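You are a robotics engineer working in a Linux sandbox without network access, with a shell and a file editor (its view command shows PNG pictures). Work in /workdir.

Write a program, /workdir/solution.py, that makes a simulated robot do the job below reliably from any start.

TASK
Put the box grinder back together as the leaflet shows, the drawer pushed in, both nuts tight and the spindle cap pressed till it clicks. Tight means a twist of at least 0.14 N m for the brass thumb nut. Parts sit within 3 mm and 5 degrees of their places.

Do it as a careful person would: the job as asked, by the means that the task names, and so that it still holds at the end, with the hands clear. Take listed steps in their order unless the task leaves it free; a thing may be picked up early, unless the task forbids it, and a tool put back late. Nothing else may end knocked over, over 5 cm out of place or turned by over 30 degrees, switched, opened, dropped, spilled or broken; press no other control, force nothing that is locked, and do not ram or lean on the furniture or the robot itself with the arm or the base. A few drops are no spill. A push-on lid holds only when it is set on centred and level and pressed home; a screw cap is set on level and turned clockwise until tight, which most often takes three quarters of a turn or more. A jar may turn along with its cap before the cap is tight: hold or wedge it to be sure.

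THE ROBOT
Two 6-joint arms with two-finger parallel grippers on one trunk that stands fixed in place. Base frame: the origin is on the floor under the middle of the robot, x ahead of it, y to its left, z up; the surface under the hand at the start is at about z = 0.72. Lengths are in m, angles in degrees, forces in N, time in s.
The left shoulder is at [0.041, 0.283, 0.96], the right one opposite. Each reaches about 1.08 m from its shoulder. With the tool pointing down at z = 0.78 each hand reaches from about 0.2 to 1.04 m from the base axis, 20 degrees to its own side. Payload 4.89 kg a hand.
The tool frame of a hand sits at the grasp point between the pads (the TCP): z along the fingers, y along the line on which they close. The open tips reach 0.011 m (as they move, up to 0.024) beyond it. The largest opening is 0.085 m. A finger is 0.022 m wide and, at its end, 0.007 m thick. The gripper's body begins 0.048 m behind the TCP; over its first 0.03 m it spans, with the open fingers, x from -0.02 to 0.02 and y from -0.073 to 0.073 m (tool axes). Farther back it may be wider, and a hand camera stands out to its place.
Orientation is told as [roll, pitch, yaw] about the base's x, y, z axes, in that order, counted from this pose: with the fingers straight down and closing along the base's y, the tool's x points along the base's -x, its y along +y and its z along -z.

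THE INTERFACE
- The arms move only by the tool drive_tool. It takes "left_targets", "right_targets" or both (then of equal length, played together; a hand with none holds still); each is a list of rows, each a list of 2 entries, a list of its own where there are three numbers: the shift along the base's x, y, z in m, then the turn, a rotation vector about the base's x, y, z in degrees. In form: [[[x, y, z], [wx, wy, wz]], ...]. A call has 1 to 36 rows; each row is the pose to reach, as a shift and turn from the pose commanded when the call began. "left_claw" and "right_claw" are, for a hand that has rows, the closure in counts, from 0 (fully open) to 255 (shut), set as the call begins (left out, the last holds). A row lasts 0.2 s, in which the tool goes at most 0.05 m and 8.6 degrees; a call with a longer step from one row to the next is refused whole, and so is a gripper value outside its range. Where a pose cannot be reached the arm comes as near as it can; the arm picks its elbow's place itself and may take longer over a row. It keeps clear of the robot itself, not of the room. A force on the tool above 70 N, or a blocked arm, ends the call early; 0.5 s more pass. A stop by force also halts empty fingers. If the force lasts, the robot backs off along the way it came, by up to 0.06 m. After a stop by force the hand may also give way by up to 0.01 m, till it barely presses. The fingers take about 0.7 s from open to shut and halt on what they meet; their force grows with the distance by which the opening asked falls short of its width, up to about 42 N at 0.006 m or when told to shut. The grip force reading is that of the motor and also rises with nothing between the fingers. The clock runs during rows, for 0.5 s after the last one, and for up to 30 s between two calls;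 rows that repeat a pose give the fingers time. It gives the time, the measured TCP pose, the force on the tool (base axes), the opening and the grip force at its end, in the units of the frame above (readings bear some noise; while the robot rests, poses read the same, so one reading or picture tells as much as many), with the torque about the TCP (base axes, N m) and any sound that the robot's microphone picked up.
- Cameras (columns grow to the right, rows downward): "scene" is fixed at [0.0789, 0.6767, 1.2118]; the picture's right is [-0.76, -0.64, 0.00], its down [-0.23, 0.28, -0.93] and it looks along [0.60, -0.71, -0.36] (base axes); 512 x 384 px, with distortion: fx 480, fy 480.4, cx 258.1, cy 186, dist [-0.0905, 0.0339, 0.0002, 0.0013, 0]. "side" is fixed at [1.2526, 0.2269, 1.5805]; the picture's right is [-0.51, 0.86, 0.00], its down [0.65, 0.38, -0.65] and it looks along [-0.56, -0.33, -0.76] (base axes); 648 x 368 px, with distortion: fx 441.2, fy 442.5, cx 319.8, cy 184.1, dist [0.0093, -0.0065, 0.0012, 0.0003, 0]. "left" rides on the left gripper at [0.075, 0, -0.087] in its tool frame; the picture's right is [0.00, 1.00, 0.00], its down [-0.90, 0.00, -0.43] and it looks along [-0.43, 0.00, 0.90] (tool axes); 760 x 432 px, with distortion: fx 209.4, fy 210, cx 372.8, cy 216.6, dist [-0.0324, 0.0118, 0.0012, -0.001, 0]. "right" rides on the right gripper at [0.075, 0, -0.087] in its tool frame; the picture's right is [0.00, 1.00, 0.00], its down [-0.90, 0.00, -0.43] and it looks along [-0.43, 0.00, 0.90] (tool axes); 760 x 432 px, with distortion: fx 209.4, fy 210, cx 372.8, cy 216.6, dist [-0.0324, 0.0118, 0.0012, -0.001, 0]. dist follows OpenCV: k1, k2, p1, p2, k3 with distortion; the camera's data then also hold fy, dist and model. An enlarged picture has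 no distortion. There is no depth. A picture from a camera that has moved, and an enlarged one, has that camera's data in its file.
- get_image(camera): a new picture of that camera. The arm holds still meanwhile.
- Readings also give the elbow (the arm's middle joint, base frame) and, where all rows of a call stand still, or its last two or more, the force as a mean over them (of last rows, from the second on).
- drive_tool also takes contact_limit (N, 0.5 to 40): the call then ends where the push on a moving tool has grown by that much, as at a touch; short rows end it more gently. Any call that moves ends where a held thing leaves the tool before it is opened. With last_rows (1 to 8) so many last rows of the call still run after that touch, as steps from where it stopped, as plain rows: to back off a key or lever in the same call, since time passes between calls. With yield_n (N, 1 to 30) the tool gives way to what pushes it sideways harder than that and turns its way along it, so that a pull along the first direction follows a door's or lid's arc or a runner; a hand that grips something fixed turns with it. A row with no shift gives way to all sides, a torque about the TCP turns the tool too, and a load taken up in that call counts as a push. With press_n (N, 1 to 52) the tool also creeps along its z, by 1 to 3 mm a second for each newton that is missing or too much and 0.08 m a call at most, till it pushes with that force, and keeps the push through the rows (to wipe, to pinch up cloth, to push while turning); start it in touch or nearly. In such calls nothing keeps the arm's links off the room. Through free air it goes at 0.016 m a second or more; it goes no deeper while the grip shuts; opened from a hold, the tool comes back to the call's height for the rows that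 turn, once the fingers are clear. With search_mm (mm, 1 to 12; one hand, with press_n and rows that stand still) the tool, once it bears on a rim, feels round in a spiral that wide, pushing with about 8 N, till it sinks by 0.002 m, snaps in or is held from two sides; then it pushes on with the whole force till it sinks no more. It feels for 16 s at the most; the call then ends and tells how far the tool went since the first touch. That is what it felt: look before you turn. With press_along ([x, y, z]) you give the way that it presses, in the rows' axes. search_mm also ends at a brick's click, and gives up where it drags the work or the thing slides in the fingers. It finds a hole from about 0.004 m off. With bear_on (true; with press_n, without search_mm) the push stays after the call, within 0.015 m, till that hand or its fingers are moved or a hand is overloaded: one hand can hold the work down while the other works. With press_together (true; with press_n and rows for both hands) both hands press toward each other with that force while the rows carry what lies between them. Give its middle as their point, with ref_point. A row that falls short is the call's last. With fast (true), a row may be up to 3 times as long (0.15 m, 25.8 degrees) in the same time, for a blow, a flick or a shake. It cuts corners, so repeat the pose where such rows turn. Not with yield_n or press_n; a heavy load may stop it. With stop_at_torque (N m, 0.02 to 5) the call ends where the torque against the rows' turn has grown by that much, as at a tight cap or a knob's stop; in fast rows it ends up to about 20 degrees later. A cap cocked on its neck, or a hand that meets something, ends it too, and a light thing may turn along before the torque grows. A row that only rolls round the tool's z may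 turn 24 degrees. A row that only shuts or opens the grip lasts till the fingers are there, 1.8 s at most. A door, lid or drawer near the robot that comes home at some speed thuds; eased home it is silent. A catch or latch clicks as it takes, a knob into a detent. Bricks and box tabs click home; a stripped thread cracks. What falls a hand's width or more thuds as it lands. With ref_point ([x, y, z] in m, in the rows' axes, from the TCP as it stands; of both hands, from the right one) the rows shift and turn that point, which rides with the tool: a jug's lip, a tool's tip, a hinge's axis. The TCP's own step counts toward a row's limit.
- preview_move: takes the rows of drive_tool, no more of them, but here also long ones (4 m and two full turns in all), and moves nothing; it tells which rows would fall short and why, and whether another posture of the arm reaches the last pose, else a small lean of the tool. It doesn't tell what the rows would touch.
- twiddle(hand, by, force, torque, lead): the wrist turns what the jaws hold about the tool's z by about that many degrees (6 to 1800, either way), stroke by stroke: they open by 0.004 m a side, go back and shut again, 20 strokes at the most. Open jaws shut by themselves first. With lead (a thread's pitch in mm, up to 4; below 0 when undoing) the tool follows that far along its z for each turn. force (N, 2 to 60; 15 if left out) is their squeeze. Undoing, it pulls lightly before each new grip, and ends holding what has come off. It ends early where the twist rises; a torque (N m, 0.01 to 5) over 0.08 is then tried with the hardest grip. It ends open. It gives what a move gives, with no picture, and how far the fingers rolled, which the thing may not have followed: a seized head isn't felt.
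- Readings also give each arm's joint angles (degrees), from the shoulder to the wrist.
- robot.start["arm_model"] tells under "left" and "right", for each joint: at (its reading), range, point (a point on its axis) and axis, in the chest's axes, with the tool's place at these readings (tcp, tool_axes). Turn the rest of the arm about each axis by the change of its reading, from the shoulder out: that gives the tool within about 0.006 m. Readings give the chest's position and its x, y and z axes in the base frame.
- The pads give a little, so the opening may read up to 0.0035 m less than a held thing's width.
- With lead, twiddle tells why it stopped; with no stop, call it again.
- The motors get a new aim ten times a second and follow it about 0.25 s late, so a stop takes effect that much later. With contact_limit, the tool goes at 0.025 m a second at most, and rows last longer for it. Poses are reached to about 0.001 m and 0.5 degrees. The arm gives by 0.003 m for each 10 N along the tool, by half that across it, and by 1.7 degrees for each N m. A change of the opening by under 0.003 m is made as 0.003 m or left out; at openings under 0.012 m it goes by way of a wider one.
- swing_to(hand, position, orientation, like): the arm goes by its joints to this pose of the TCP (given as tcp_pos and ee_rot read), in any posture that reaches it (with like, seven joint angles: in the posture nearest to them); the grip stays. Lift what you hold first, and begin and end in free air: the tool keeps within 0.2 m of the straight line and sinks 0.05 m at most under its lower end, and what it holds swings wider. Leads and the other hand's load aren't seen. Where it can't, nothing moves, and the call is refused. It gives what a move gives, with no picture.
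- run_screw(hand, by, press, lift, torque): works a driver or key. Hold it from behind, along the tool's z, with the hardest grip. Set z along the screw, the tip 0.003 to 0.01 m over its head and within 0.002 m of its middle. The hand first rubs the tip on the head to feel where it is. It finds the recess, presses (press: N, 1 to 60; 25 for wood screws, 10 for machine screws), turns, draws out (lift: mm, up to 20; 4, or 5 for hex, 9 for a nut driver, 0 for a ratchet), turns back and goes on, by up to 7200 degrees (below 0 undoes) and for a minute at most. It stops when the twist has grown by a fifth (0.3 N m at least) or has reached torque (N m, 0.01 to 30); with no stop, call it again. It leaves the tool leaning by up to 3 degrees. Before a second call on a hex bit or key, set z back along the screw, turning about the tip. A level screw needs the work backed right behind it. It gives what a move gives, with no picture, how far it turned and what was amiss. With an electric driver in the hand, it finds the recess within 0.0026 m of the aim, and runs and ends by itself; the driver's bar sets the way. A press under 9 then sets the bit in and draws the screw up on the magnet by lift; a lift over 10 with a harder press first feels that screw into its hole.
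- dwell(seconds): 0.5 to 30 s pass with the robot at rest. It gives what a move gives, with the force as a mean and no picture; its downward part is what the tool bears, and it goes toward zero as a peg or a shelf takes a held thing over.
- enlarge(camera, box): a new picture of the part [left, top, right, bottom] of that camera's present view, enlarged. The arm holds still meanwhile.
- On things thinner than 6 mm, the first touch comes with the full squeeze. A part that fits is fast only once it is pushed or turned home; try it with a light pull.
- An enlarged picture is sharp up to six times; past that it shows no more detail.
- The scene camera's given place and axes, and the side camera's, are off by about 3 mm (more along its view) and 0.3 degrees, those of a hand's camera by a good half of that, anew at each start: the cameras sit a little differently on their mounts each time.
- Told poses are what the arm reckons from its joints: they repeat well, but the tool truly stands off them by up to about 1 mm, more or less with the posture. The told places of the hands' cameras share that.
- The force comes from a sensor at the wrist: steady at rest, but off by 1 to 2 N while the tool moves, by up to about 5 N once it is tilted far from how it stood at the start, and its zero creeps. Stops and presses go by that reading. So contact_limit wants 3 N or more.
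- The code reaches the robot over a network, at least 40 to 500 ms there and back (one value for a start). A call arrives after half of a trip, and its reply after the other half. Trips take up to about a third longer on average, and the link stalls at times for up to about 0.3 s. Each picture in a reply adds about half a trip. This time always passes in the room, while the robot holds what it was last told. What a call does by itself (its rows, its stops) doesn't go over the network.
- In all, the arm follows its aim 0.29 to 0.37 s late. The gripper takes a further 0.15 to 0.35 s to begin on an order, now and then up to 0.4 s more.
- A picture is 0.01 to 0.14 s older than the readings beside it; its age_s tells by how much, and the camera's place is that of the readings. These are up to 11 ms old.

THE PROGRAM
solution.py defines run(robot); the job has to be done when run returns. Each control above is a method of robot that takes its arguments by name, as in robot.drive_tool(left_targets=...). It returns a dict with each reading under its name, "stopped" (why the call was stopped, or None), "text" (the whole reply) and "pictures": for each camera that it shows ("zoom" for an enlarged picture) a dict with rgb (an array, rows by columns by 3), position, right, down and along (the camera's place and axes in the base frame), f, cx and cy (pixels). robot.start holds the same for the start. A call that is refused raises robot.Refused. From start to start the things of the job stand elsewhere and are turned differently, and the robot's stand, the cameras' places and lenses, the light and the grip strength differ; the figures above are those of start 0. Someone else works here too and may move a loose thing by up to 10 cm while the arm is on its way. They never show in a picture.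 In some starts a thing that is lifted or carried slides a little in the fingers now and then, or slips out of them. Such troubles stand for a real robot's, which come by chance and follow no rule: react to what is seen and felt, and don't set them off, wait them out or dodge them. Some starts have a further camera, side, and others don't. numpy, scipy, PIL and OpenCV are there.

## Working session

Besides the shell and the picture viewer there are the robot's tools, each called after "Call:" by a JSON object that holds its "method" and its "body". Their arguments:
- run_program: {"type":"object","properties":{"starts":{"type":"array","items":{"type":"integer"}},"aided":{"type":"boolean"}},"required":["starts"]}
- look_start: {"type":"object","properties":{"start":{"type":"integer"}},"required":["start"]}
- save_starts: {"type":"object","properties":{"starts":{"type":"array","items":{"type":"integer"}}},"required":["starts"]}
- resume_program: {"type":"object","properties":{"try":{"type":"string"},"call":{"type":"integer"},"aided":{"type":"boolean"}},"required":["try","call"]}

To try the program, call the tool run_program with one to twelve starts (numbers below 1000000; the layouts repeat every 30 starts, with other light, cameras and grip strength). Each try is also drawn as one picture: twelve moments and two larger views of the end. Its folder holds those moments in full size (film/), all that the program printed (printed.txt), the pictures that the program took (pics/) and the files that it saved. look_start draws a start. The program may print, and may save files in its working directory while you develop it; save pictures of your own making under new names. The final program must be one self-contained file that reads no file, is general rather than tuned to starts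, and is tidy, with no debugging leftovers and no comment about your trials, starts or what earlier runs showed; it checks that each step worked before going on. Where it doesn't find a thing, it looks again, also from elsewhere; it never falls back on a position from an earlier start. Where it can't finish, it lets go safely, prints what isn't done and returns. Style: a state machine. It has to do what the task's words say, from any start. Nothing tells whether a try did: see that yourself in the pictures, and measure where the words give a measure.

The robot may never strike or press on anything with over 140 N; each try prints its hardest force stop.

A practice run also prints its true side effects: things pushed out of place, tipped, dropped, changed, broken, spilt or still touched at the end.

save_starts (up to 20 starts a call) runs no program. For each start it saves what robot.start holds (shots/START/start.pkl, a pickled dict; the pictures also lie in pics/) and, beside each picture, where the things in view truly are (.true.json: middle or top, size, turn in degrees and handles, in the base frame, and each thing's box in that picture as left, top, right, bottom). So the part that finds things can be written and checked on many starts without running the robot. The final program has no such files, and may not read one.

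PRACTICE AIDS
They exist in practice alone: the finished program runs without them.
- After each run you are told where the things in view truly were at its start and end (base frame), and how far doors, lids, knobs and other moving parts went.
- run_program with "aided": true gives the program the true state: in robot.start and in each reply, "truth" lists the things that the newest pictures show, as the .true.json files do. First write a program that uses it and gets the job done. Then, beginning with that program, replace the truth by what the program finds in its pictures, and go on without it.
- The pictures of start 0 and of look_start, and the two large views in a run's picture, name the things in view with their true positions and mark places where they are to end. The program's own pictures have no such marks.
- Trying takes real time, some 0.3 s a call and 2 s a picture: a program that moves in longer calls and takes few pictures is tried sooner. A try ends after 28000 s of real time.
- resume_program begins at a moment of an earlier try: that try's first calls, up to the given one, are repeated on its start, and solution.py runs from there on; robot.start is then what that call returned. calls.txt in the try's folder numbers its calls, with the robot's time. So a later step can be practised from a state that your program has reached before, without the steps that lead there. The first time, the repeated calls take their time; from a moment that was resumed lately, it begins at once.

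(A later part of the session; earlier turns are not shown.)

```bash
cd /workdir && cat src/d_arm.py src/e_world.py
```

```text
# ---------------------------------------------------------------- the arms

ROW_SHIFT, ROW_TURN, MOST_ROWS = .045, 8.0, 36


class Trouble(Exception):
    """A step did not work out."""


class Lost(Trouble):
    """Something can't be found, however long it is looked for."""


class Arm:
    """One arm with its gripper and its camera."""

    def __init__(self, robot, name):
        self.robot, self.name = robot, name
        model = robot.start['arm_model'][name]
        point, axis = np.array(model['point']), np.array(model['axis'])
        self.side = axis[0, 2]
        self.base = robot.start['chest position'] + point[0]
        self.upper, self.fore = (np.linalg.norm(np.cross(point[i] - point[j], axis[1])) for i, j in ((3, 1), (4, 3)))
        self.offset = (point[5] - point[0]) @ axis[1]
        self.wrist = abs((point[6] - point[5]) @ axis[5])
        self.hand = abs((model['tcp'] - point[5]) @ axis[6])
        self.limits = np.array(model['range'])[[0, 1, 3, 4, 5, 6]]
        self.lens = robot.start['pictures'][name]
        self.read(robot.start)
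        self.aim = self.pose                    # the pose last commanded, around which the tool comes to rest
        self.told_mounts = [inv(self.pose) @ camera_pose(self.lens)]
        self.mount = self.told_mounts[0]        # the camera in the tool frame
        self.tint = None                        # the colour of the work board in its pictures
        self.held = None                        # the thing between the fingers
        self.held_width = 0.0

    def read(self, reply):
        R = Rotation.from_euler('xyz', reply[self.name + '_ee_rot'], degrees=True).as_matrix() @ DOWN
        self.pose = self.reading = pose(reply[self.name + '_tcp_pos'], R)
        self.width = reply[self.name + '_gripper_width']
        self.force = np.array(reply.get(self.name + '_mean force', reply[self.name + '_force']))
        self.reply = reply

    def call(self, control, **arguments):
        self.read(getattr(self.robot, control)(**arguments))
        self.aim = self.pose
        return self.reply

    # ------------------------------------------------------------ kinematics

    def posture(self, T):
        """Joint angles, and the places of elbow, wrist joints and flange, at a tool pose; None if out of reach."""
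        t = T[:3, 2]
        inner = T[:3, 3] - self.hand * t
        v = inner - self.base
        if np.hypot(*v[:2]) < .25:
            return None
        azimuth = np.arctan2(v[1], v[0]) - np.arcsin(self.offset / np.hypot(*v[:2]))
        e = np.array([np.cos(azimuth), np.sin(azimuth), 0])
        n = np.array([-e[1], e[0], 0])
        roll = unit([-t[2] * n[1], t[2] * n[0], t[0] * n[1] - t[1] * n[0]])
        outer = inner - self.wrist * roll
        out, up = (outer - self.base) @ e, outer[2] - self.base[2]
        bend = (out ** 2 + up ** 2 - self.upper ** 2 - self.fore ** 2) / (2 * self.upper * self.fore)
        if abs(bend) > np.cos(np.radians(16)) or abs(t @ n) > .9:
            return None
        elbow = np.arccos(bend)
        lift = np.arctan2(out, up) - np.arctan2(self.fore * np.sin(elbow), self.upper + self.fore * bend)
        pitch = np.arctan2(-roll[2], roll @ e)
        spin = np.arctan2(roll @ T[:3, 1], -roll @ T[:3, 0])
        q = np.degrees([self.side * azimuth, lift, elbow, lift + elbow - pitch,
                        np.pi / 2 - self.side * np.arcsin(t @ n), self.side * spin])
        if (q < self.limits[:, 0] + 4).any() or (q > self.limits[:, 1] - 4).any():
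            return None
        joint = self.base + self.upper * (np.sin(lift) * e + np.cos(lift) * Z)
        return q, np.array([joint, outer - self.offset * n, outer, inner, T[:3, 3] - .19 * t])

    def reaches(self, T):
        return self.posture(T) is not None

    @functools.lru_cache(None)
    def range_at(self, height):
        """How far from the shoulder the tool gets at this height when it points down."""
        return max(d for d in np.arange(.4, 1.2, .005) if self.reaches(pose([self.base[0] + d, self.base[1], height], DOWN)))

    def bearing(self, point):
        """The heading from the shoulder to a point."""
        return heading(point - self.base)

    def line(self, start, goal, shift=ROW_SHIFT, degrees=ROW_TURN, pivot=np.zeros(3)):
        """Poses from start to goal, rolling the way that the wrist allows; None if they are out of reach.
        The pivot, a point of the tool frame, goes in a straight line."""
        swing = turn_of(turn_between(start[:3, 2], goal[:3, 2]))
        roll = heading((turn(swing) @ start[:3, :3]).T @ goal[:3, 0])
        a, b = apply(start, pivot), apply(goal, pivot)
        for spin in (roll, roll - np.copysign(360, roll)):
            n = int(np.ceil(max(1, np.linalg.norm(b - a) / shift, np.hypot(spin, np.linalg.norm(swing)) / degrees)))
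            path = []
            for s in np.arange(n + 1) / n:
                R = turn(s * swing) @ start[:3, :3] @ turn(s * spin * Z)
                path.append(pose(a + s * (b - a) - R @ pivot, R))
            postures = [self.posture(T) for T in path]
            if all(postures[1:]) and np.abs(np.diff([p[0][5] for p in postures if p])).max(initial=0) < 90:
                return path[1:]
        return None

    # ------------------------------------------------------------ motion

    def rows(self, path):
        return [[(T[:3, 3] - self.aim[:3, 3]).tolist(), turn_of(T[:3, :3] @ self.aim[:3, :3].T).tolist()] for T in path]

    def follow(self, path, opening=None, **options):
        """Drive through these poses; tells why the arm stopped early, or None."""
        if opening is not None:
            options[self.name + '_claw'] = int(np.clip(round(254 * (1 - opening / OPEN)), 0, 255))
        while path:
            rows = list(itertools.takewhile(lambda row: np.linalg.norm(row[1]) < 170, self.rows(path[:MOST_ROWS])))
            if self.call('drive_tool', **{self.name + '_targets': rows}, **options)['stopped'] or 'press_n' in options:
                return self.reply['stopped']
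            end, path = path[len(rows) - 1], path[len(rows):]
            if np.linalg.norm((end - self.pose)[:3, 3]) < .005:
                self.aim = mean_pose([end] * 3 + [self.pose]) if np.linalg.norm(rows[-1][0]) > .004 else end
        return None

    def move(self, goal, speed=.2, **options):
        """Go straight to a pose."""
        path = self.line(self.aim, goal, min(ROW_SHIFT, speed * .2))
        if path is None:
            raise Trouble(f'the {self.name} arm does not reach there')
        return self.follow(path + [goal], **options)

    def set_opening(self, width):
        self.follow([self.aim], opening=width)

    # ------------------------------------------------------------ the camera

    def picture(self, points, zoom=6.0):
        """An enlarged picture that shows all these points."""
        q = apply(inv(self.pose @ self.mount), points)
        q = q[:, :2] / np.maximum(q[:, 2:], .02)
        r2 = np.minimum((q * q).sum(1, keepdims=True), 3)
        uv = q * (1 + self.lens['dist'][0] * r2 + self.lens['dist'][1] * r2 * r2) * self.lens['f']
        uv += [self.lens['cx'], self.lens['cy']]
        size = np.array(self.lens['rgb'].shape[1::-1])
        lo, hi = np.clip(uv.min(0), 0, size), np.clip(uv.max(0), 0, size)
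        half = size / 2 * min(1, max(1 / zoom, *((hi - lo) / size)))
        middle = np.clip((lo + hi) / 2, half, size - half)
        box = [int(round(v)) for v in (*(middle - half), *(middle + half))]
        data = self.robot.enlarge(camera=self.name, box=box)['pictures']['zoom']
        self.told_mounts.append(inv(self.reading) @ camera_pose(data))
        self.pose = camera_pose(data) @ inv(mean_pose(self.told_mounts))
        return self.view(data, self.pose)

    def view(self, data, T):
        held = [(self.held.shape, T @ self.held.placing)] if self.held else []
        return View(data, T @ self.mount, [(gripper_shape(round(self.width / MM), False), T)] + held, self.tint)

    def picture_of(self, point, radius):
        across = (self.pose @ self.mount)[:3, :2].T * radius
        return self.picture(point + np.vstack([across, -across]))

    def calibrate(self):
        """Learn from a picture of the open fingers how the camera really sits."""
        tip, side = tip_reach(OPEN), OPEN / 2 + .012
        view = self.picture(apply(self.pose, [[.011, side, tip + .005], [.011, -side, tip - .055], [.011, side, tip - .055]]))
        view.solids = []
        self.mount = true_mount(view, self.pose, (self.width + OPEN) / 2)


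# ---------------------------------------------------------------- what stands where

BOARD_SIZE, BOARD_HEIGHT = np.array([.30, .62]), .009
WORK_MARGIN = .30       # nothing tall is expected within this distance of the board's ends
LINK_RADIUS = .048


class Thing:
    def __init__(self, name):
        self.name, self.kind = name, name.split()[-1]
        self.shape = SHAPES[self.kind]
        self.host = None        # the arm that holds it, or the box that it is part of
        self.placing = None     # its pose in the host's frame, or in the base frame
        self.done = False       # it sits in its place, fastened

    @property
    def pose(self):
        if self.host is None:
            return self.placing
        return None if self.host.pose is None else self.host.pose @ self.placing

    @pose.setter
    def pose(self, T):
        self.placing = T if self.host is None else inv(self.host.pose) @ T

    def attach(self, host):
        T, self.host = self.pose, host
        self.pose = T

    @property
    def middle(self):
        return apply(self.pose, self.shape.middle)


class World:
    def __init__(self):
        names = ('leaflet', 'box', 'hopper', 'drawer', 'ring', 'stand', 'first nut', 'second nut', 'cap', 'crank', 'spindle')
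        self.things = {name: Thing(name) for name in names}
        self.table = .72
        self.board = None                   # the pose of the work board's top
        self.clutter = np.zeros((0, 3))     # points on the cloth beside the board

    def __getitem__(self, name):
        return self.things[name]

    def off_board(self, points):
        """How far points lie outside the board's edge; negative on the board."""
        if self.board is None:
            return np.full(np.shape(points)[:-1], np.inf)
        return (np.abs(apply(inv(self.board), points)[..., :2]) - BOARD_SIZE / 2).max(-1)

    def floor(self, points, margin=0.0):
        return self.table + BOARD_HEIGHT * (self.off_board(points) < margin)

    def level_by(self, point):
        """Correct the heights of the board and the table by a point that is known to lie on them."""
        rise = np.clip(point[2] - self.floor(point, .06), -.003, .003)
        self.table, self.board = self.table + rise, shifted(self.board, rise * Z)

    def settle(self, shape, T, shifts=np.zeros((1, 3))):
        """The shifts, with the heights at which the shape then rests on the table or board."""
        points = apply(T, shape.hull)
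        points = points[points[:, 2] < points[:, 2].min() + 1.2 * BOARD_HEIGHT] + shifts[:, None]
        return shifts + (self.floor(points) - points[..., 2]).max(1)[:, None] * Z

    def resting(self, shape, T):
        return shifted(T, self.settle(shape, T)[0])

    def headroom(self, shape, T):
        """The gap between a shape and the table or board under it."""
        points = apply(T, shape.hull)
        return (points[:, 2] - self.floor(points, .002)).min()

    def solids(self, skip=()):
        """Shapes and poses of the things that stand about, without these and whatever is being carried."""
        carried = [t for t in self.things.values() if isinstance(t.host, Arm)]
        return [(t.shape, t.pose) for t in self.things.values()
                if t.pose is not None and t not in (*skip, *carried) and t.host not in carried]


class Room:
    """The free room around the things as they stand now."""

    def __init__(self, world, skip=()):
        self.world = world
        solids = world.solids(skip)
        self.points = np.vstack([world.clutter] + [apply(T, shape.skin) for shape, T in solids])
        self.walls = [(shape, inv(T)) for shape, T in solids if shape.radius > .2]

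    def gap_to(self, shape, T, most=.03):
        """The gap between a shape and the things."""
        q = apply(inv(T), self.points)
        q = q[((q > shape.hull.min(0) - most) & (q < shape.hull.max(0) + most)).all(1)]
        gaps = [wall.distance(apply(back @ T, shape.hull)).min() for wall, back in self.walls]
        return min(gaps + [shape.distance(q).min(initial=most)])

    def gap(self, arm, T, width, most=.03):
        """The gap between the things and the arm at a tool pose; negative if it is out of reach."""
        posture = arm.posture(T)
        if posture is None:
            return -1.0
        world, links = self.world, posture[1]
        gaps = [self.gap_to(gripper_shape(round(width / MM)), T, most), links[:, 2].min() - LINK_RADIUS - world.table - BOARD_HEIGHT]
        if world.board is not None:
            beside = np.abs(apply(inv(world.board), links[links[:, 2] < world.table + .4])[:, 1])
            gaps.append(BOARD_SIZE[1] / 2 + WORK_MARGIN - beside.max(initial=0))
        tall = self.points[self.points[:, 2] > links[:, 2].min() - LINK_RADIUS - most]
        for a, b in itertools.pairwise(links):
            s = np.clip((tall - a) @ (b - a) / ((b - a) @ (b - a)), 0, 1)
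            gaps.append(np.linalg.norm(tall - a - s[:, None] * (b - a), axis=1).min(initial=1) - LINK_RADIUS)
        return min(gaps)

    def route(self, arm, goal, width):
        """A path to the goal that keeps clear of everything; None if there is none."""
        world, start = self.world, arm.aim

        def gap(T):
            gaps = [self.gap(arm, T, width), world.headroom(gripper_shape(round(width / MM)), T)]
            if arm.held:
                gaps += [self.gap_to(arm.held.shape, T @ arm.held.placing), world.headroom(arm.held.shape, T @ arm.held.placing)]
            return min(gaps)

        def raised(T, height, back):
            toward = unit((arm.base - T[:3, 3]) * [1, 1, 0])
            for pull in np.arange(back, .3, .02):
                above = shifted(T, toward * pull + Z * max(0, height - T[2, 3]))
                if arm.reaches(shifted(above, -.005 * toward)):
                    break
            return above

        if not arm.reaches(goal):
            return None
        ends = [(T[:3, 3], gap(T)) for T in (start, goal)]
        far = np.hypot(*(goal - start)[:2, 3]) > .1 and not arm.held
        heights = [h for h in (0, .06, .09, .12, .15, .18, .22, .26, .32) if h > .14 or not far]
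        for wanted, back, height in itertools.product((.018, .008), (0, .06, .15), heights):
            stations = [start, raised(start, world.table + height, back), raised(goal, world.table + height, back), goal]
            legs = [arm.line(a, b) for a, b in itertools.pairwise(stations) if not np.allclose(a, b, atol=1e-5)]
            if not all(legs):
                continue
            path = [T for leg in legs for T in leg]
            probes = path + [mean_pose(pair) for pair in itertools.pairwise([start] + path)]
            if all(gap(T) > min([wanted] + [g - .002 + .15 * np.linalg.norm(T[:3, 3] - p) for p, g in ends]) for T in probes):
                return [T for leg in legs for T in leg + leg[-1:]]
        return None


def travel(world, arm, goal, opening=None):
    """Take a hand to a pose through free air."""
    path = Room(world).route(arm, goal, max(arm.width, opening or 0))
    if path is None:
        raise Trouble(f'the {arm.name} arm finds no free way')
    stopped = arm.follow(path or [goal], opening=opening)
    if stopped:
        raise Trouble(f'the {arm.name} arm was stopped on its way: {stopped}')
```

```bash
cd /workdir && cat src/i_job.py
```

```text
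# ---------------------------------------------------------------- the job

ORDER = ('drawer', 'ring', 'spindle', 'hopper', 'first nut', 'second nut', 'crank', 'cap')
MOST_TROUBLES = 6       # with any one part
PITCH = 1.0             # of the studs' thread, mm
NUT_TORQUE = .25
State = enum.Enum('State', 'SURVEY CHOOSE PICK CARRY SET_DOWN INSERT FASTEN VERIFY RECOVER GIVE_UP FINISH END')


class Job:
    def __init__(self, robot):
        self.robot, self.world = robot, World()
        self.arms = [Arm(robot, 'left'), Arm(robot, 'right')]
        self.lookout = Lookout(robot, self.world, self.arms)
        self.planner = Planner(self.world, self.arms)
        self.box = self.world['box']
        self.arm = self.thing = self.goal = None
        self.troubles = collections.Counter()
        self.shunned = []       # holds that did not work with the present part

    def run(self):
        state = State.SURVEY
        while state is not State.END:
            try:
                state = getattr(self, state.name.lower())()
            except (Trouble, self.robot.Refused) as trouble:
                print(f'{state.name.lower()}: {trouble}')
                self.troubles[self.thing] += 1
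                if state in (State.GIVE_UP, State.FINISH):
                    state = State.FINISH if state is State.GIVE_UP else State.END
                else:
                    hopeless = isinstance(trouble, Lost) or self.troubles[self.thing] > MOST_TROUBLES
                    state = State.GIVE_UP if hopeless else State.RECOVER

    # ------------------------------------------------------------ states

    def survey(self):
        for arm in self.arms:
            arm.calibrate()
        for _ in range(3):
            missing = self.lookout.survey()
            if not missing:
                break
        else:
            raise Lost('not found: ' + ', '.join(missing))
        self.lookout.locate(self.box)
        self.lookout.find_doorway()
        self.world.level_by(self.box.pose[:3, 3])
        return State.CHOOSE

    def choose(self):
        thing = next((self.world[name] for name in ORDER if not self.world[name].done), None)
        if thing is None:
            return State.FINISH
        if thing is not self.thing:
            self.thing, self.shunned = thing, []
        if thing.host is self.box:
            return State.FASTEN
        if thing.kind == 'crank':
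            self.lookout.find_square(self.lookout.use(self.lookout.nearest_arm(thing.middle)))
        if self.world['hopper'].host is None and not self.planner.box_suits():
            self.thing = self.box
        else:
            self.lookout.locate(thing)
        return State.PICK

    def pick(self):
        thing = self.thing
        arm, i, thing.pose = self.planner.plan_pick(thing, self.shunned)
        self.arm, hold = self.lookout.use(arm), holds_of(thing.kind)[i]
        travel(self.world, arm, thing.pose @ hold.tool @ pose(-APPROACH * Z), opening_for(hold.width))
        if not self.lookout.recheck(arm, thing):
            raise Trouble(f'the {thing.name} is no longer where it was')
        self.shunned.append((arm, i))
        grasp = thing.pose @ hold.tool
        if arm.move(grasp @ pose(-.025 * Z)) or arm.move(grasp, contact_limit=6):
            raise Trouble(f'the fingers met something on the way to the {thing.name}')
        miss = apply(inv(grasp), arm.pose[:3, 3]) * [1, 0, 1]
        arm.set_opening(0)
        if abs(arm.width - hold.width + .0015) > .003:
            raise Trouble(f'the fingers did not close on the {thing.name}')
        self.shunned.pop()
        arm.held, arm.held_width, thing.host, thing.placing = thing, arm.width, arm, shifted(inv(hold.tool), -miss)
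        self.go(shifted(arm.aim, (.01 if thing is self.box else LIFT) * Z), speed=.05)
        self.lookout.check_grip(arm)
        return State.CARRY

    def carry(self):
        self.goal = self.planner.plan_place(self.arm)
        if self.goal.host and not self.lookout.sight_box(self.arm, self.tool_for(self.goal.pose())[:3, :3]):
            raise Trouble('the box is no longer where it was')
        travel(self.world, self.arm, self.tool_for(self.goal.pose(1)))
        return State.INSERT if self.goal.host else State.SET_DOWN

    def set_down(self):
        arm, thing = self.arm, self.thing
        self.lookout.check_grip(arm)
        self.go(self.tool_for(shifted(self.goal.pose(), .004 * Z)), speed=.05)
        arm.move(self.tool_for(shifted(self.goal.pose(), -.002 * Z)), speed=.005, contact_limit=3)
        self.let_go(None)
        thing.pose = self.world.resting(thing.shape, thing.pose)
        self.back_off()
        if thing is self.box and not self.lookout.recheck(arm, thing):
            raise Trouble('the box does not stand where it was set down')
        return State.CHOOSE

    def insert(self):
        arm, thing, goal, seat = self.arm, self.thing, self.goal, SEATS[self.thing.kind]
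        self.lookout.recheck(arm, self.box, (.4, .4, .3, .15, .15, .3))
        self.lookout.check_grip(arm)
        way = self.box.pose[:3, :3] @ seat.way
        before = goal.pose(1) if thing.kind == 'drawer' else shifted(goal.pose(), -(seat.entry + 4) * MM * way)
        self.go(self.tool_for(before), speed=.05)
        LOG('before', DS(before, thing.pose))
        end = shifted(goal.pose(), (thing.kind != 'drawer') * MM * way)
        arm.move(self.tool_for(end), speed=.015 if thing.kind == 'drawer' else .007, contact_limit=4)
        short = (goal.pose() - thing.pose)[:3, 3] @ way
        LOG('short', thing.name, round(short / MM, 2), DS(goal.pose(), thing.pose), arm.force)
        if thing.kind == 'nut':
            return State.FASTEN
        if thing.kind != 'drawer' and short > (4 if thing.kind == 'cap' else 1.2) * MM:
            self.hold_still(press_n=8, search_mm=3, press_along=way.tolist())
            short = (goal.pose() - thing.pose)[:3, 3] @ way
            LOG('short', thing.name, round(short / MM, 2), DS(goal.pose(), thing.pose), arm.force)
        if short > (4 if thing.kind == 'cap' else 1.2) * MM:
            raise Trouble(f'the {thing.name} does not go in')
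        if thing.kind == 'drawer':
            arm.move(shifted(arm.aim, -.0025 * Z), speed=.005, contact_limit=3)
        if thing.kind == 'crank':
            self.go(self.tool_for(self.box.pose @ pose(goal.placing[:3, 3] + .0005 * Z)))
        self.let_go(self.box)
        self.back_off()
        return State.FASTEN

    def fasten(self):
        arm, thing = self.arm, self.thing
        if thing.kind == 'drawer':
            self.push_drawer()
        elif thing.kind == 'nut':
            self.tighten_nut()
        elif thing.kind == 'cap':
            self.press_cap()
        return State.VERIFY

    def verify(self):
        arm, thing, seat = self.arm, self.thing, SEATS[self.thing.kind]
        if not self.lookout.recheck(arm, self.box) or not self.lookout.recheck(arm, thing):
            raise Trouble(f'the {thing.name} does not show in its place')
        LOG('placed', thing.name, PS(thing.placing))
        thing.done = True
        return State.CHOOSE

    def recover(self):
        return State.GIVE_UP

    def give_up(self):
        return State.FINISH

    def finish(self):
        undone = [name for name in ORDER if not self.world[name].done]
        print('not done: ' + ', '.join(undone) if undone else 'the grinder is together')
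        for arm in self.arms:
            self.lookout.park(arm)
        return State.END

    # ------------------------------------------------------------ fastening

    def push_drawer(self):
        arm, drawer, seat = self.arm, self.thing, SEATS['drawer']
        R = min((self.box.pose[:3, :3] @ turn(yaw * Z) @ DOWN for yaw in (90, 270)), key=lambda R: turn_size(R, arm.pose))

        def tool_at(out):
            return pose(apply(self.box.pose, MM * (seat.places[0] + np.array([0, -57.8 - 11 - out, 16])) + tip_reach(0) * Z), R)
        travel(self.world, arm, shifted(tool_at(60), .05 * Z), 0)
        self.go(tool_at(60), speed=.05)
        self.go(tool_at(5), contact_limit=5)
        arm.move(tool_at(-1), speed=.005, contact_limit=3)
        LOG('pushed', DS(tool_at(0), arm.pose), arm.force)
        drawer.placing = pose(np.array(seat.places[0]) * MM)
        self.go(tool_at(10))
        self.go(shifted(tool_at(10), .07 * Z))
        arm.set_opening(OPEN)

    def tighten_nut(self):
        arm, nut = self.arm, self.thing
        for _ in range(5):
            arm.call('twiddle', hand=arm.name, by=1080, force=20, torque=NUT_TORQUE, lead=PITCH)
            LOG('nut', PS(inv(self.box.pose) @ nut.pose), arm.width, arm.force)
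            if 'twist' in arm.reply['text']:
                break
        self.let_go(self.box)
        nut.placing = self.goal.placing
        self.back_off()

    def press_cap(self):
        arm, cap = self.arm, self.thing
        top = pose(apply(cap.pose, .0162 * Z) + tip_reach(0) * Z, arm.pose[:3, :3])
        arm.set_opening(0)
        self.go(shifted(top, .003 * Z), speed=.05)
        self.hold_still(15, press_n=48)
        LOG('pressed', DS(top, arm.pose), arm.force)
        cap.placing = self.goal.placing
        self.back_off()
        arm.set_opening(OPEN)

    # ------------------------------------------------------------ small moves

    def tool_for(self, T):
        """The tool pose that has the held thing at T."""
        return T @ inv(self.arm.held.placing)

    def go(self, T, **options):
        stopped = self.arm.move(T, **options)
        if stopped:
            raise Trouble(f'the {self.arm.name} arm was stopped: {stopped}')

    def hold_still(self, rows=2, **options):
        return self.arm.follow([self.arm.aim] * rows, **options)

    def let_go(self, host):
        arm = self.arm
        arm.held.attach(host)
        arm.held = None
        arm.set_opening(opening_for(arm.width))

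    def back_off(self):
        self.go(self.arm.aim @ pose(-APPROACH * Z), speed=.08)


def run(robot):
    Job(robot).run()
```

```bash
cd /workdir && cat src/g_look.py src/h_plan.py
```

```text
# ---------------------------------------------------------------- looking around

SURE = dict(box=.5, hopper=.5, nut=.5, drawer=.55, spindle=.9, crank=.75, ring=.7, cap=.8, stand=.7)
CONFIRMED = .55         # the merit that a thing needs in close views
SEEN = .5               # the share of its edges that has to show for a thing to be where it is thought


class Lookout:
    """Takes the cameras to where they see the things, and keeps the world up to date."""

    def __init__(self, robot, world, arms):
        self.robot, self.world, self.arms = robot, world, arms
        self.finder = Finder(world)
        self.surveys = 0

    @staticmethod
    def parking(arm):
        return pose((.5, -.4 * arm.side, 1.05), DOWN)

    def park(self, arm):
        if np.linalg.norm((arm.pose - self.parking(arm))[:3, 3]) > .01:
            travel(self.world, arm, self.parking(arm))

    def use(self, arm):
        """Get the other arm out of the way."""
        self.park(self.arms[arm is self.arms[0]])
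        return arm

    def nearest_arm(self, point):
        return min(self.arms, key=lambda arm: (not arm.held, np.linalg.norm(point - arm.base)))

    # ------------------------------------------------------------ from high above

    def sweep(self):
        """Overlapping pictures of the whole work area, each time from somewhat different places."""
        dx, dy = [(0, 0), (.04, -.08), (-.05, .08)][self.surveys % 3]
        self.surveys += 1
        columns, views = [(.34, -.14), (.10, -.40)], {arm: [] for arm in self.arms}
        for row, (x, pitch) in enumerate([(.6, 0), (.76, 0), (.91, -12)]):
            for ys in columns[::(-1) ** row]:
                paths = [next(filter(None, (arm.line(arm.aim, pose((x + dx - back, y + dy, 1.04), turn(pitch * Y) @ DOWN))
                                            for back in np.arange(0, .3, .02)))) for arm, y in zip(self.arms, ys)]
                n = max(map(len, paths)) + 1
                reply = self.robot.drive_tool(**{arm.name + '_targets': arm.rows((path + path[-1:] * n)[:n])
                                                 for arm, path in zip(self.arms, paths)})
                for arm in self.arms:
                    arm.read(reply)
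                    arm.aim = arm.pose
                    views[arm].append(arm.picture(apply(arm.pose @ arm.mount, [[0, -.92, 1], [0, .1, 1]])))
        for arm, taken in views.items():
            arm.tint = tint_of(taken)
            for view in taken:
                view.tint = arm.tint
        return [view for taken in views.values() for view in taken]

    def survey(self):
        """Look for everything that has no known place; tells what is still missing."""
        world = self.world
        for arm in self.arms if self.surveys else ():
            self.park(arm)
        views = self.sweep()
        if world.board is None and not self.finder.surroundings(views):
            return ['work board']
        missing = [thing for thing in world.things.values() if thing.pose is None and thing.kind in SURE]
        for thing in missing:
            for merit, T in self.finder.candidates(thing, views, world.board[:3, 3], .56)[:1]:
                thing.pose = T if merit > SURE[thing.kind] else None
        for thing in missing:
            if thing.pose is None and thing.kind != 'stand':
                self.examine(thing, self.finder.candidates(thing, views, world.board[:3, 3], .56, 8)[:4])
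        return [thing.name for thing in missing if thing.pose is None and thing.kind != 'stand']

    # ------------------------------------------------------------ from close by

    def view_from(self, arm, point, radius, toward, thing=None):
        """A picture of a place from about the given direction; None if the camera can't get there."""
        room, home = Room(self.world), unit((arm.base - point) * [1, 1, 0])
        solids = self.world.solids([thing])
        attitudes = sorted(itertools.product((0, -15, -30, -45), (0, 25, -25, 50, -50, 80, -80, 120, -120)),
                           key=lambda entry: abs(entry[1]) / 2 - entry[0])
        for scale, back in sorted(itertools.product((1, 1.25, 1.6), (0, .25, .5, .9, -.25)), key=lambda e: e[0] + abs(e[1])):
            distance = scale * (.19 + .8 * radius)
            eye = point + distance * unit(unit(toward) + back * home)
            if any(shape.hides(apply(inv(T), [point]), apply(inv(T), eye))[0] for shape, T in solids):
                continue
            for pitch, yaw in attitudes:
                R = turn((.6 * arm.bearing(point) + yaw) * Z) @ turn(pitch * Y) @ DOWN
                ray = R.T @ (point - eye)
                T = pose(eye - R @ arm.mount[:3, 3], R)
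                if radius / distance - .56 < ray[0] / ray[2] < .3 and abs(ray[1]) < .75 * ray[2] and room.gap(arm, T, arm.width) > .022:
                    if room.route(arm, T, arm.width) is not None:
                        travel(self.world, arm, T)
                        return arm.picture_of(point, radius)
        return None

    def close_views(self, arm, point, radius, thing):
        """Two pictures of a place, from either side."""
        side = np.cross(Z, unit((point - arm.base) * [1, 1, 0]))
        side *= np.copysign(.38, side @ (arm.pose[:3, 3] - point))
        return [view for k in (1, -1) if (view := self.view_from(arm, point, radius, Z + k * side, thing))]

    def close_look(self, thing, T, spread):
        """Look closely for a thing near a pose, and take its pose over if it is there."""
        point, shape = apply(T, thing.shape.middle), thing.shape
        views = self.close_views(self.use(self.nearest_arm(point)), point, shape.radius + spread / 2 + .008, thing)
        merit, T = self.finder.search(thing, views, point, spread)
        if merit < CONFIRMED:
            return False
        if angle(T[:3, 2], Z) < 4 and abs(self.world.off_board(point)) > .3 * shape.radius:
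            T = turned(T, turn_between(T[:3, 2], Z), point)
            T = fit(shape, T, views, (1, 1, 1, .2, .2, 2), 1.5, self.world.solids([thing]))
        thing.pose = T
        return True

    def examine(self, thing, candidates):
        return any(self.close_look(thing, T, .5 * thing.shape.radius + .006) for _, T in candidates)

    def locate(self, thing):
        """Measure a thing closely where it was last known; failing that, look around there, then everywhere."""
        if thing.pose is not None:
            if self.close_look(thing, thing.pose, .2 * thing.shape.radius + .006):
                return
            place = thing.middle * [1, 1, 0] + (self.world.table + .02) * Z
            views = self.close_views(self.use(self.nearest_arm(place)), place, .13, thing)
            thing.pose = None
            if self.examine(thing, [c for c in self.finder.candidates(thing, views, place, .2) if c[0] > .3][:2]):
                return
        for _ in range(3):
            if thing.name not in self.survey() and self.close_look(thing, thing.pose, .2 * thing.shape.radius + .006):
                return
            thing.pose = None
        raise Lost(f'the {thing.name} was not found')

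    def find_doorway(self):
        """Turn the box's pose so that its opening is on the right side."""
        box, shown = self.world['box'], []
        poses = [box.pose, box.pose @ pose(R=turn(180 * Z))]
        for T in poses:
            face = apply(T, np.array([0, -62, 25]) * MM)
            view = self.view_from(self.use(self.nearest_arm(box.middle)), face, .06, Z - .85 * T[:3, 1], box)
            solids = self.world.solids([box]) + [(box.shape, T)]
            support = edge_support(SHAPES['doorway'], T, view, solids) if view else []
            shown.append(np.mean(support) if len(support) > 20 else .45)
        box.pose = poses[int(np.argmax(shown))]

    def sight_box(self, arm, R):
        """Measure the box with the tool turned to R, from where most of it shows past the held thing."""
        box, outlooks = self.world['box'], []
        top, room = apply(box.pose, BOX_TOP * MM * Z), Room(self.world)
        for height, along, across in itertools.product((.17, .21, .26), np.arange(-.08, .2, .02), (0, -.05, .05)):
            eye = top + height * Z + (along * R[:, 0] + across * R[:, 1]) * [1, 1, 0]
            T = pose(eye - R @ arm.mount[:3, 3], R)
            held = (arm.held.shape, T @ arm.held.placing)
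            if min(room.gap(arm, T, arm.width), room.gap_to(*held), self.world.headroom(*held)) > .02:
                shown = arm.view(arm.lens, T).edge_points(box.shape, box.pose, self.world.solids([box]), 200)[0]
                outlooks.append((len(shown) / np.sqrt(np.linalg.norm(eye - top)), T))
        for _, T in sorted(outlooks, key=first, reverse=True)[:2]:
            travel(self.world, arm, T)
            if self.recheck(arm, box):
                return True
        return False

    def find_square(self, arm):
        """Measure where the spindle's top stands in the box, and how its square is turned."""
        box, spindle, shape = self.world['box'], self.world['spindle'], SHAPES['square']
        point, views = apply(spindle.pose, shape.middle), []
        side = np.cross(Z, unit((point - arm.base) * [1, 1, 0]))
        for k in (1, -1):
            view = self.view_from(arm, point, .016, Z + .5 * k * side, spindle)
            if view and self.recheck(arm, box):
                views.append(view)
        found, others = [], self.world.solids([spindle])
        for yaw in range(0, 90, 10):
            T = fit(shape, spindle.pose @ pose(R=turn(yaw * Z)), views, (1, 1, .5, .3, .3, 6), 1.5, others, wobble=.1)
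            found.append((agreement(shape, T, views, others), T))
        share, T = max(found, key=first)
        if share < SEEN:
            raise Trouble("the spindle's square does not show")
        spindle.pose = T

    # ------------------------------------------------------------ from where the hand stands

    def refit(self, thing, views, doubt):
        """Correct a thing's pose by these pictures; tells whether it shows there."""
        others = self.world.solids([thing])
        T = fit(thing.shape, thing.pose, views, doubt, 2 * max(doubt[:3]) + 1, others, wobble=.02)
        if agreement(thing.shape, T, views, others) < SEEN:
            return False
        thing.pose = T
        return True

    def recheck(self, arm, thing, doubt=(1, 1, .5, .5, .5, 1.5)):
        return self.refit(thing, [arm.picture_of(thing.middle, thing.shape.radius + .006)], doubt)

    def check_grip(self, arm):
        """Measure how the held thing sits between the pads."""
        thing = arm.held
        view, others = arm.picture_of(thing.middle, thing.shape.radius + .008), self.world.solids([thing])
        view.solids, found = view.solids[:1], []
        for T, doubt, bonus in ((thing.pose, (.6, .3, .3, .5, 1, 1), .04),
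                                (self.finder.slid(thing, view, arm.pose), (3, .5, 3, 2, 6, 3), 0)):
            T = fit(thing.shape, T, [view], doubt, 2.5, others, arm.pose[:3, :3], .02)
            found.append((agreement(thing.shape, T, [view], others) + bonus, T))
        share, T = max(found, key=first)
        if share < SEEN:
            raise Trouble(f'the {thing.name} does not sit in the fingers as it should')
        thing.pose = T


# ---------------------------------------------------------------- planning grips and places

Grip = collections.namedtuple('Grip', 'point width spins depth cost')
Hold = collections.namedtuple('Hold', 'tool width cost')
Seat = collections.namedtuple('Seat', 'places yaws way entry lead lean')

# Where a part may be pinched: a point and the width there, the turns of the closing line about the part's z,
# and how far the finger tips reach past the point (mm, degrees).
GRIPS = dict(box=[Grip((0, 0, 73.5), 55.7, [a + b for a in (0, 180) for b in range(-45, 46, 15)], 4.5, 0)],
             drawer=[Grip((0, -18, 32), 70, (90, 270), 7, 0)],
             ring=[Grip((0, 0, 16), 40, range(0, 180, 15), 4, 0), Grip((0, 0, 10), 40, (90,), 4, 2)],
             spindle=[Grip((0, 0, 40), 13, (0,), 6, 0), Grip((0, 0, 45), 13, (0,), 5, .5)],
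             hopper=[Grip((0, 0, 38), 17, (0,), 5.5, 0)],
             nut=[Grip((0, 0, 9), 21.8, (0,), 5, 0), Grip((0, 0, 6), 21.8, (0,), 3, 2)],
             crank=[Grip((0, 0, 7.5), 17.8, (0, 180), 5, 0), Grip((72, 0, 18), 22, range(0, 360, 15), 6, 2)],
             cap=[Grip((0, 0, 6), 18, (0,), 3.5, 0)])
LOOKS_ALIKE = dict(box=360, drawer=360, ring=180, spindle=15, hopper=180, nut=15, crank=360, cap=15)    # after this turn

# Where a part belongs in the box's frame, at which turns, and the way in; how far out it first touches and how far
# out it is clear of everything (mm); how much the tool may lean from the part's axis while it is put in (degrees).
SEATS = dict(drawer=Seat([(0, -20.7, BOX_FLOOR)], (0,), Y, 97, 116, 25),
             ring=Seat([(0, 0, BOX_TOP)], (0, 180), -Z, 10, 36, 20),
             spindle=Seat([(0, 0, 58)], range(0, 360, 15), -Z, 20, 45, 62),
             hopper=Seat([(0, 0, 77)], (45, 225), -Z, 36, 82, 20),
             nut=Seat([(STUD, STUD, 80), (-STUD, -STUD, 80)], range(0, 360, 15), -Z, 13, 50, 4),
             crank=Seat([(0, 0, 120)], (0,), -Z, 25, 42, 20),
             cap=Seat([(0, 0, 135)], range(0, 360, 15), -Z, 10, 32, 20))
MOST_TILT = 62          # of the tool, from pointing down
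APPROACH, LIFT = .045, .03


class Goal:
    """A place for a part, in the frame of its host if it has one, and the way out from there."""

    def __init__(self, host, placing, out, cost=0.0):
        self.host, self.placing, self.out, self.cost = host, placing, out, cost

    def pose(self, share=0.0):
        T = shifted(self.placing, share * self.out)
        return self.host.pose @ T if self.host else T


def opening_for(width):
    return min(OPEN, width + .012)


@functools.lru_cache(None)
def holds_of(kind):
    """The poses of the tool in a part's frame at which it can pinch the part, the handiest first."""
    holds = []
    for grip in GRIPS[kind]:
        leans = (0, 10, -10, 20, -20) if kind in ('box', 'drawer', 'hopper') else np.arange(-180, 180, 7.5 if kind == 'spindle' else 15)
        for spin, lean, side, share in itertools.product(grip.spins, leans, (0, 4, -4), (1, .6, .2)):
            R = turn(spin * Z) @ turn(lean * Y) @ DOWN
            tcp = np.array(grip.point) * MM + R @ [side * MM, 0, grip.depth * share * MM - tip_reach(grip.width * MM)]
            cost = grip.cost + abs(lean) / 40 + abs(side) / 4 + 2 * (1 - share)
            holds.append(Hold(pose(tcp, R), grip.width * MM, cost + (kind == 'ring') * abs(wrap(spin, 180)) / 60))
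    return sorted(holds, key=lambda hold: hold.cost)


@functools.lru_cache(None)
def fits_between_pads(kind, i):
    hold = holds_of(kind)[i]
    points = apply(inv(hold.tool), SHAPES[kind].skin)
    return all(gripper_shape(round(width / MM)).distance(points).min() > .7 * MM
               for width in (hold.width + .003, opening_for(hold.width)))


def can_seat(kind, tool):
    """Whether a part can be put in with the tool at this pose in its frame."""
    on_axis = dict(nut=1.5, crank=20).get(kind, np.inf) * MM
    return angle(tool[:3, 2], -Z) < SEATS[kind].lean and np.hypot(*tool[:2, 3]) < on_axis


class Planner:
    def __init__(self, world, arms):
        self.world, self.arms = world, arms
        self.hemmed_in = []     # parts that can't be gripped, perhaps for the box

    def room_for(self, *things):
        return Room(self.world, [t for t in self.world.things.values() if t in things or t.host in things])

    def loose_parts(self):
        return [t for t in self.world.things.values() if t.kind in SEATS and t.host is None and t.pose is not None]

    # ------------------------------------------------------------ places

    def seats(self, thing):
        """The poses in which a part may be let go on the box."""
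        seat, box = SEATS[thing.kind], self.world['box']
        if thing.kind == 'drawer':
            return [Goal(box, pose(MM * (seat.places[0] - out * seat.way + 2.2 * Z)), MM * (out - seat.lead) * seat.way, (out - 36) / 3)
                    for out in range(36, 47, 2)]
        if thing.kind in ('crank', 'cap'):
            spindle = self.world['spindle'].placing
            place = [*apply(spindle, .075 * Z)[:2], seat.places[0][2] * MM]
            return [Goal(box, pose(place, turn((wrap(heading(spindle[:3, 0]), 90) + yaw) * Z)), seat.lead * MM * Z, abs(yaw) * (thing.kind == 'crank'))
                    for yaw in seat.yaws]
        taken = [t.placing[:3, 3] for t in self.world.things.values() if t.kind == thing.kind and t.host is box and t is not thing]
        places = [p for p in np.array(seat.places) * MM if all(np.linalg.norm(p - q) > .03 for q in taken)]
        return [Goal(box, pose(p, turn(yaw * Z)), -seat.way * seat.lead * MM) for p in places for yaw in seat.yaws]

    def plan_of_others(self, thing):
        """Where the other things stand, seen from above."""
        points = self.room_for(thing).points
        return np.unique(np.round(points[points[:, 2] < self.world.table + .2, :2] / .006), axis=0) * .006

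    def level_spots(self, radius, rim):
        """Places on the board, or on the table within some distance of its near edge, with this much level room."""
        x, y = np.mgrid[-.15 - rim:.15:.015, -.3:.301:.015].reshape(2, -1)
        spots = apply(self.world.board, np.stack([x, y, 0 * x], 1))
        spots = spots[np.abs(self.world.off_board(spots)) > radius]
        spots[:, 2] = self.world.floor(spots)
        return spots

    def free_spot(self, thing):
        """A roomy place to set a part down, which both arms reach easily."""
        spots = self.level_spots(thing.shape.radius + .012, thing.shape.radius + .07)
        room = cKDTree(self.plan_of_others(thing)).query(spots[:, :2])[0]
        stretch = np.max([np.linalg.norm((spots - arm.base)[:, :2], axis=1) for arm in self.arms], axis=0)
        return spots[np.argmax(np.minimum(room, .16) - np.maximum(stretch - .76, 0) - .1 * stretch)]

    def rests(self, thing, upright):
        """Poses in which to set a part down for a new grip: upright, or on its side with its top toward the robot."""
        spot, shape, goals = self.free_spot(thing), thing.shape, []
        if upright:
            attitudes = [(turn(yaw * Z), 0) for yaw in range(0, 360, 15)] if thing.kind != 'spindle' else []
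        else:
            sides = [turn_between(unit(up), Z) for up, _ in RESTS[thing.kind] if abs(up[2]) < .5]
            flips = (0, 180) if LOOKS_ALIKE[thing.kind] <= 180 else (0,)
            attitudes = [(turn((180 + yaw - heading(R[:, 2])) * Z) @ R @ turn(flip * Z), abs(yaw) / 30)
                         for R in sides for flip in flips for yaw in range(-90, 91, 15)]
        for R, cost in attitudes:
            T = self.world.resting(shape, pose(spot - R @ shape.middle, R))
            goals += [Goal(None, shifted(T, drop * MM * Z), LIFT * Z, cost + drop / 2) for drop in (0, 1.5, 3, 4.5)]
        return goals

    def workable(self, B, others, spare=0.0):
        """Whether the drawer has a free way into the box at this pose, and the arms reach the places of all parts."""
        todo = self.loose_parts()
        if any(np.linalg.norm(thing.middle - B[:3, 3]) < .27 + spare for thing in self.hemmed_in):
            return False
        if self.world['drawer'] in todo:
            x, y = ((others - B[:2, 3]) @ B[:2, :2]).T
            if ((np.abs(x) < .062 + spare) & (y < 0) & (y > -.205 - spare)).any():
                return False
        for thing in todo:
            seat = SEATS[thing.kind]
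            arm = min(self.arms, key=lambda arm: np.linalg.norm(thing.middle - arm.base))
            for place in seat.places:
                point = apply(B, MM * (place - seat.lead * seat.way + GRIPS[thing.kind][0].point)) + .025 * Z
                if np.hypot(*(point - arm.base)[:2]) > arm.range_at(round(point[2], 2)) - .01 - spare:
                    return False
        return True

    def box_suits(self):
        box = self.world['box']
        self.hemmed_in = [thing for thing in self.loose_parts() if not self.can_pick(thing)]
        return self.workable(box.pose, self.room_for(box, self.world['drawer']).points[:, :2])

    def box_places(self, most=6):
        """Poses of the box that suit the rest of the work, the least change first."""
        world, box = self.world, self.world['box']
        others = self.plan_of_others(box)
        in_the_way = self.room_for(box, world['drawer']).points[::3, :2]
        spots = np.vstack([box.pose[:3, 3], self.level_spots(.066, .1)])
        spots = spots[cKDTree(others).query(spots[:, :2])[0] > .085]
        yaws = np.arange(-180, 180, 15)
        costs = (np.linalg.norm(spots - box.pose[:3, 3], axis=1) / .04 + 6 * (world.off_board(spots) > 0))[:, None] + np.abs(yaws) / 90
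        corners = np.array(list(itertools.product((-.0617, .0617), (-.0617, .0617), (0,))))
        goals = []
        for i, j in zip(*np.unravel_index(np.argsort(costs, axis=None), costs.shape)):
            B = pose(spots[i], turn((heading(box.pose[:3, 0]) + yaws[j]) * Z))
            beside = np.linalg.norm(np.maximum(np.abs((others - B[:2, 3]) @ B[:2, :2]) - .0617, 0), axis=1).min()
            if np.ptp(world.floor(apply(B, corners))) == 0 and beside > .022 and self.workable(B, in_the_way, .012):
                goals.append(Goal(None, B, .01 * Z, costs[i, j] + max(0, .05 - beside) / .01))
                if len(goals) >= 20 * most:
                    break
        return sorted(goals, key=lambda goal: goal.cost)[:most]

    def choices(self, thing):
        """Lists of goals for a thing: its own places, then places where it can be gripped anew."""
        if thing.kind == 'box':
            yield self.box_places()
        else:
            yield self.seats(thing)
            yield self.rests(thing, upright=True)
            yield self.rests(thing, upright=False)

    # ------------------------------------------------------------ grips

    def strain(self, arm, T, width):
        """How awkward a tool pose is for the arm; inf if it is out of reach or too low."""
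        tilt = angle(T[:3, 2], -Z)
        if tilt > MOST_TILT:
            return np.inf
        hull = gripper_shape(round(width / MM)).hull
        points = apply(T, hull)
        if (points[:, 2] - self.world.floor(points, .002) < MM + .05 * (tip_reach(width) - hull[:, 2])).any():
            return np.inf
        posture = arm.posture(shifted(T, .006 * unit(T[:3, 3] - arm.base)))
        if posture is None or abs(posture[0][5]) > 168:
            return np.inf
        return (tilt / 35) ** 2 + abs(posture[0][5]) / 150

    def easiest(self, room, arm, width, options):
        """Of some options (item, cost, tool poses, wanted clearance), the cheapest free one and its cost."""
        strained = [(cost + self.strain(arm, poses[0], width), item, poses, wanted) for item, cost, poses, wanted in options]
        best = np.inf, None
        for cost, item, poses, wanted in sorted(strained, key=first):
            if cost >= best[0]:
                break
            gap = np.inf
            for T in poses:
                gap = min(gap, room.gap(arm, T, opening_for(width), .012) if gap > MM else 0)
            if gap > MM:
                best = min(best, (cost + max(0, wanted - gap) / .003, item), key=first)
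        return best

    def best_goal(self, room, arm, thing, tool, width, goals):
        """The goal to which a part is most easily brought with the tool at this pose in its frame, and the cost."""
        options = [(goal, goal.cost, [goal.pose(s) @ tool for s in (0, 1, .5)], 0 if goal.host else .01)
                   for goal in goals if not goal.host or can_seat(thing.kind, tool)]
        return self.easiest(room, arm, width, options)

    def best_pick(self, room, arm, thing, hold):
        """The look-alike pose of a part at which a hold is most easily taken, and the cost."""
        T = thing.pose
        if LOOKS_ALIKE[thing.kind] < 90:
            T = T @ pose(R=turn(heading(T[2, :3]) * Z))
        options = []
        for spin in range(0, 360, LOOKS_ALIKE[thing.kind]):
            alike = T @ pose(R=turn(spin * Z))
            tool = alike @ hold.tool
            ways = (0 * Z, -APPROACH * tool[:3, 2], -APPROACH / 2 * tool[:3, 2], LIFT * Z)
            options.append((alike, 0, [shifted(tool, way) for way in ways], .01))
        return self.easiest(room, arm, hold.width, options)

    def can_pick(self, thing):
        room = self.room_for(thing)
        return any(self.best_pick(room, arm, thing, hold)[1] is not None and fits_between_pads(thing.kind, i)
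                   for i, hold in enumerate(holds_of(thing.kind)) for arm in self.arms)

    def plan_pick(self, thing, shunned=()):
        """The arm, the hold and the thing's look-alike pose for a pick that brings the work furthest."""
        room, picks = self.room_for(thing), {}
        for goals in filter(None, self.choices(thing)):
            best, least = (np.inf, None), min(goal.cost for goal in goals)
            for (i, hold), arm in itertools.product(enumerate(holds_of(thing.kind)), self.arms):
                cost = hold.cost + 2 * np.linalg.norm(thing.middle - arm.base) + 3 * shunned.count((arm, i))
                if cost + least >= best[0] - .3:
                    continue
                if (arm, i) not in picks:
                    picks[arm, i] = self.best_pick(room, arm, thing, hold)
                cost += picks[arm, i][0]
                if cost + least < best[0] and fits_between_pads(thing.kind, i):
                    cost += self.best_goal(room, arm, thing, hold.tool, hold.width, goals)[0]
                    best = min(best, (cost, (arm, i, picks[arm, i][1])), key=first)
            if best[1]:
                return best[1]
        raise Trouble(f'there is no way to take hold of the {thing.name}')

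    def plan_place(self, arm, may_seat=True):
        """Where to bring the held thing, as it now sits between the pads."""
        thing = arm.held
        room = self.room_for(thing)
        for goals in self.choices(thing):
            goal = self.best_goal(room, arm, thing, inv(thing.placing), arm.width, [g for g in goals if may_seat or not g.host])[1]
            if goal:
                return goal
        raise Trouble(f'there is no place for the {thing.name}')
```

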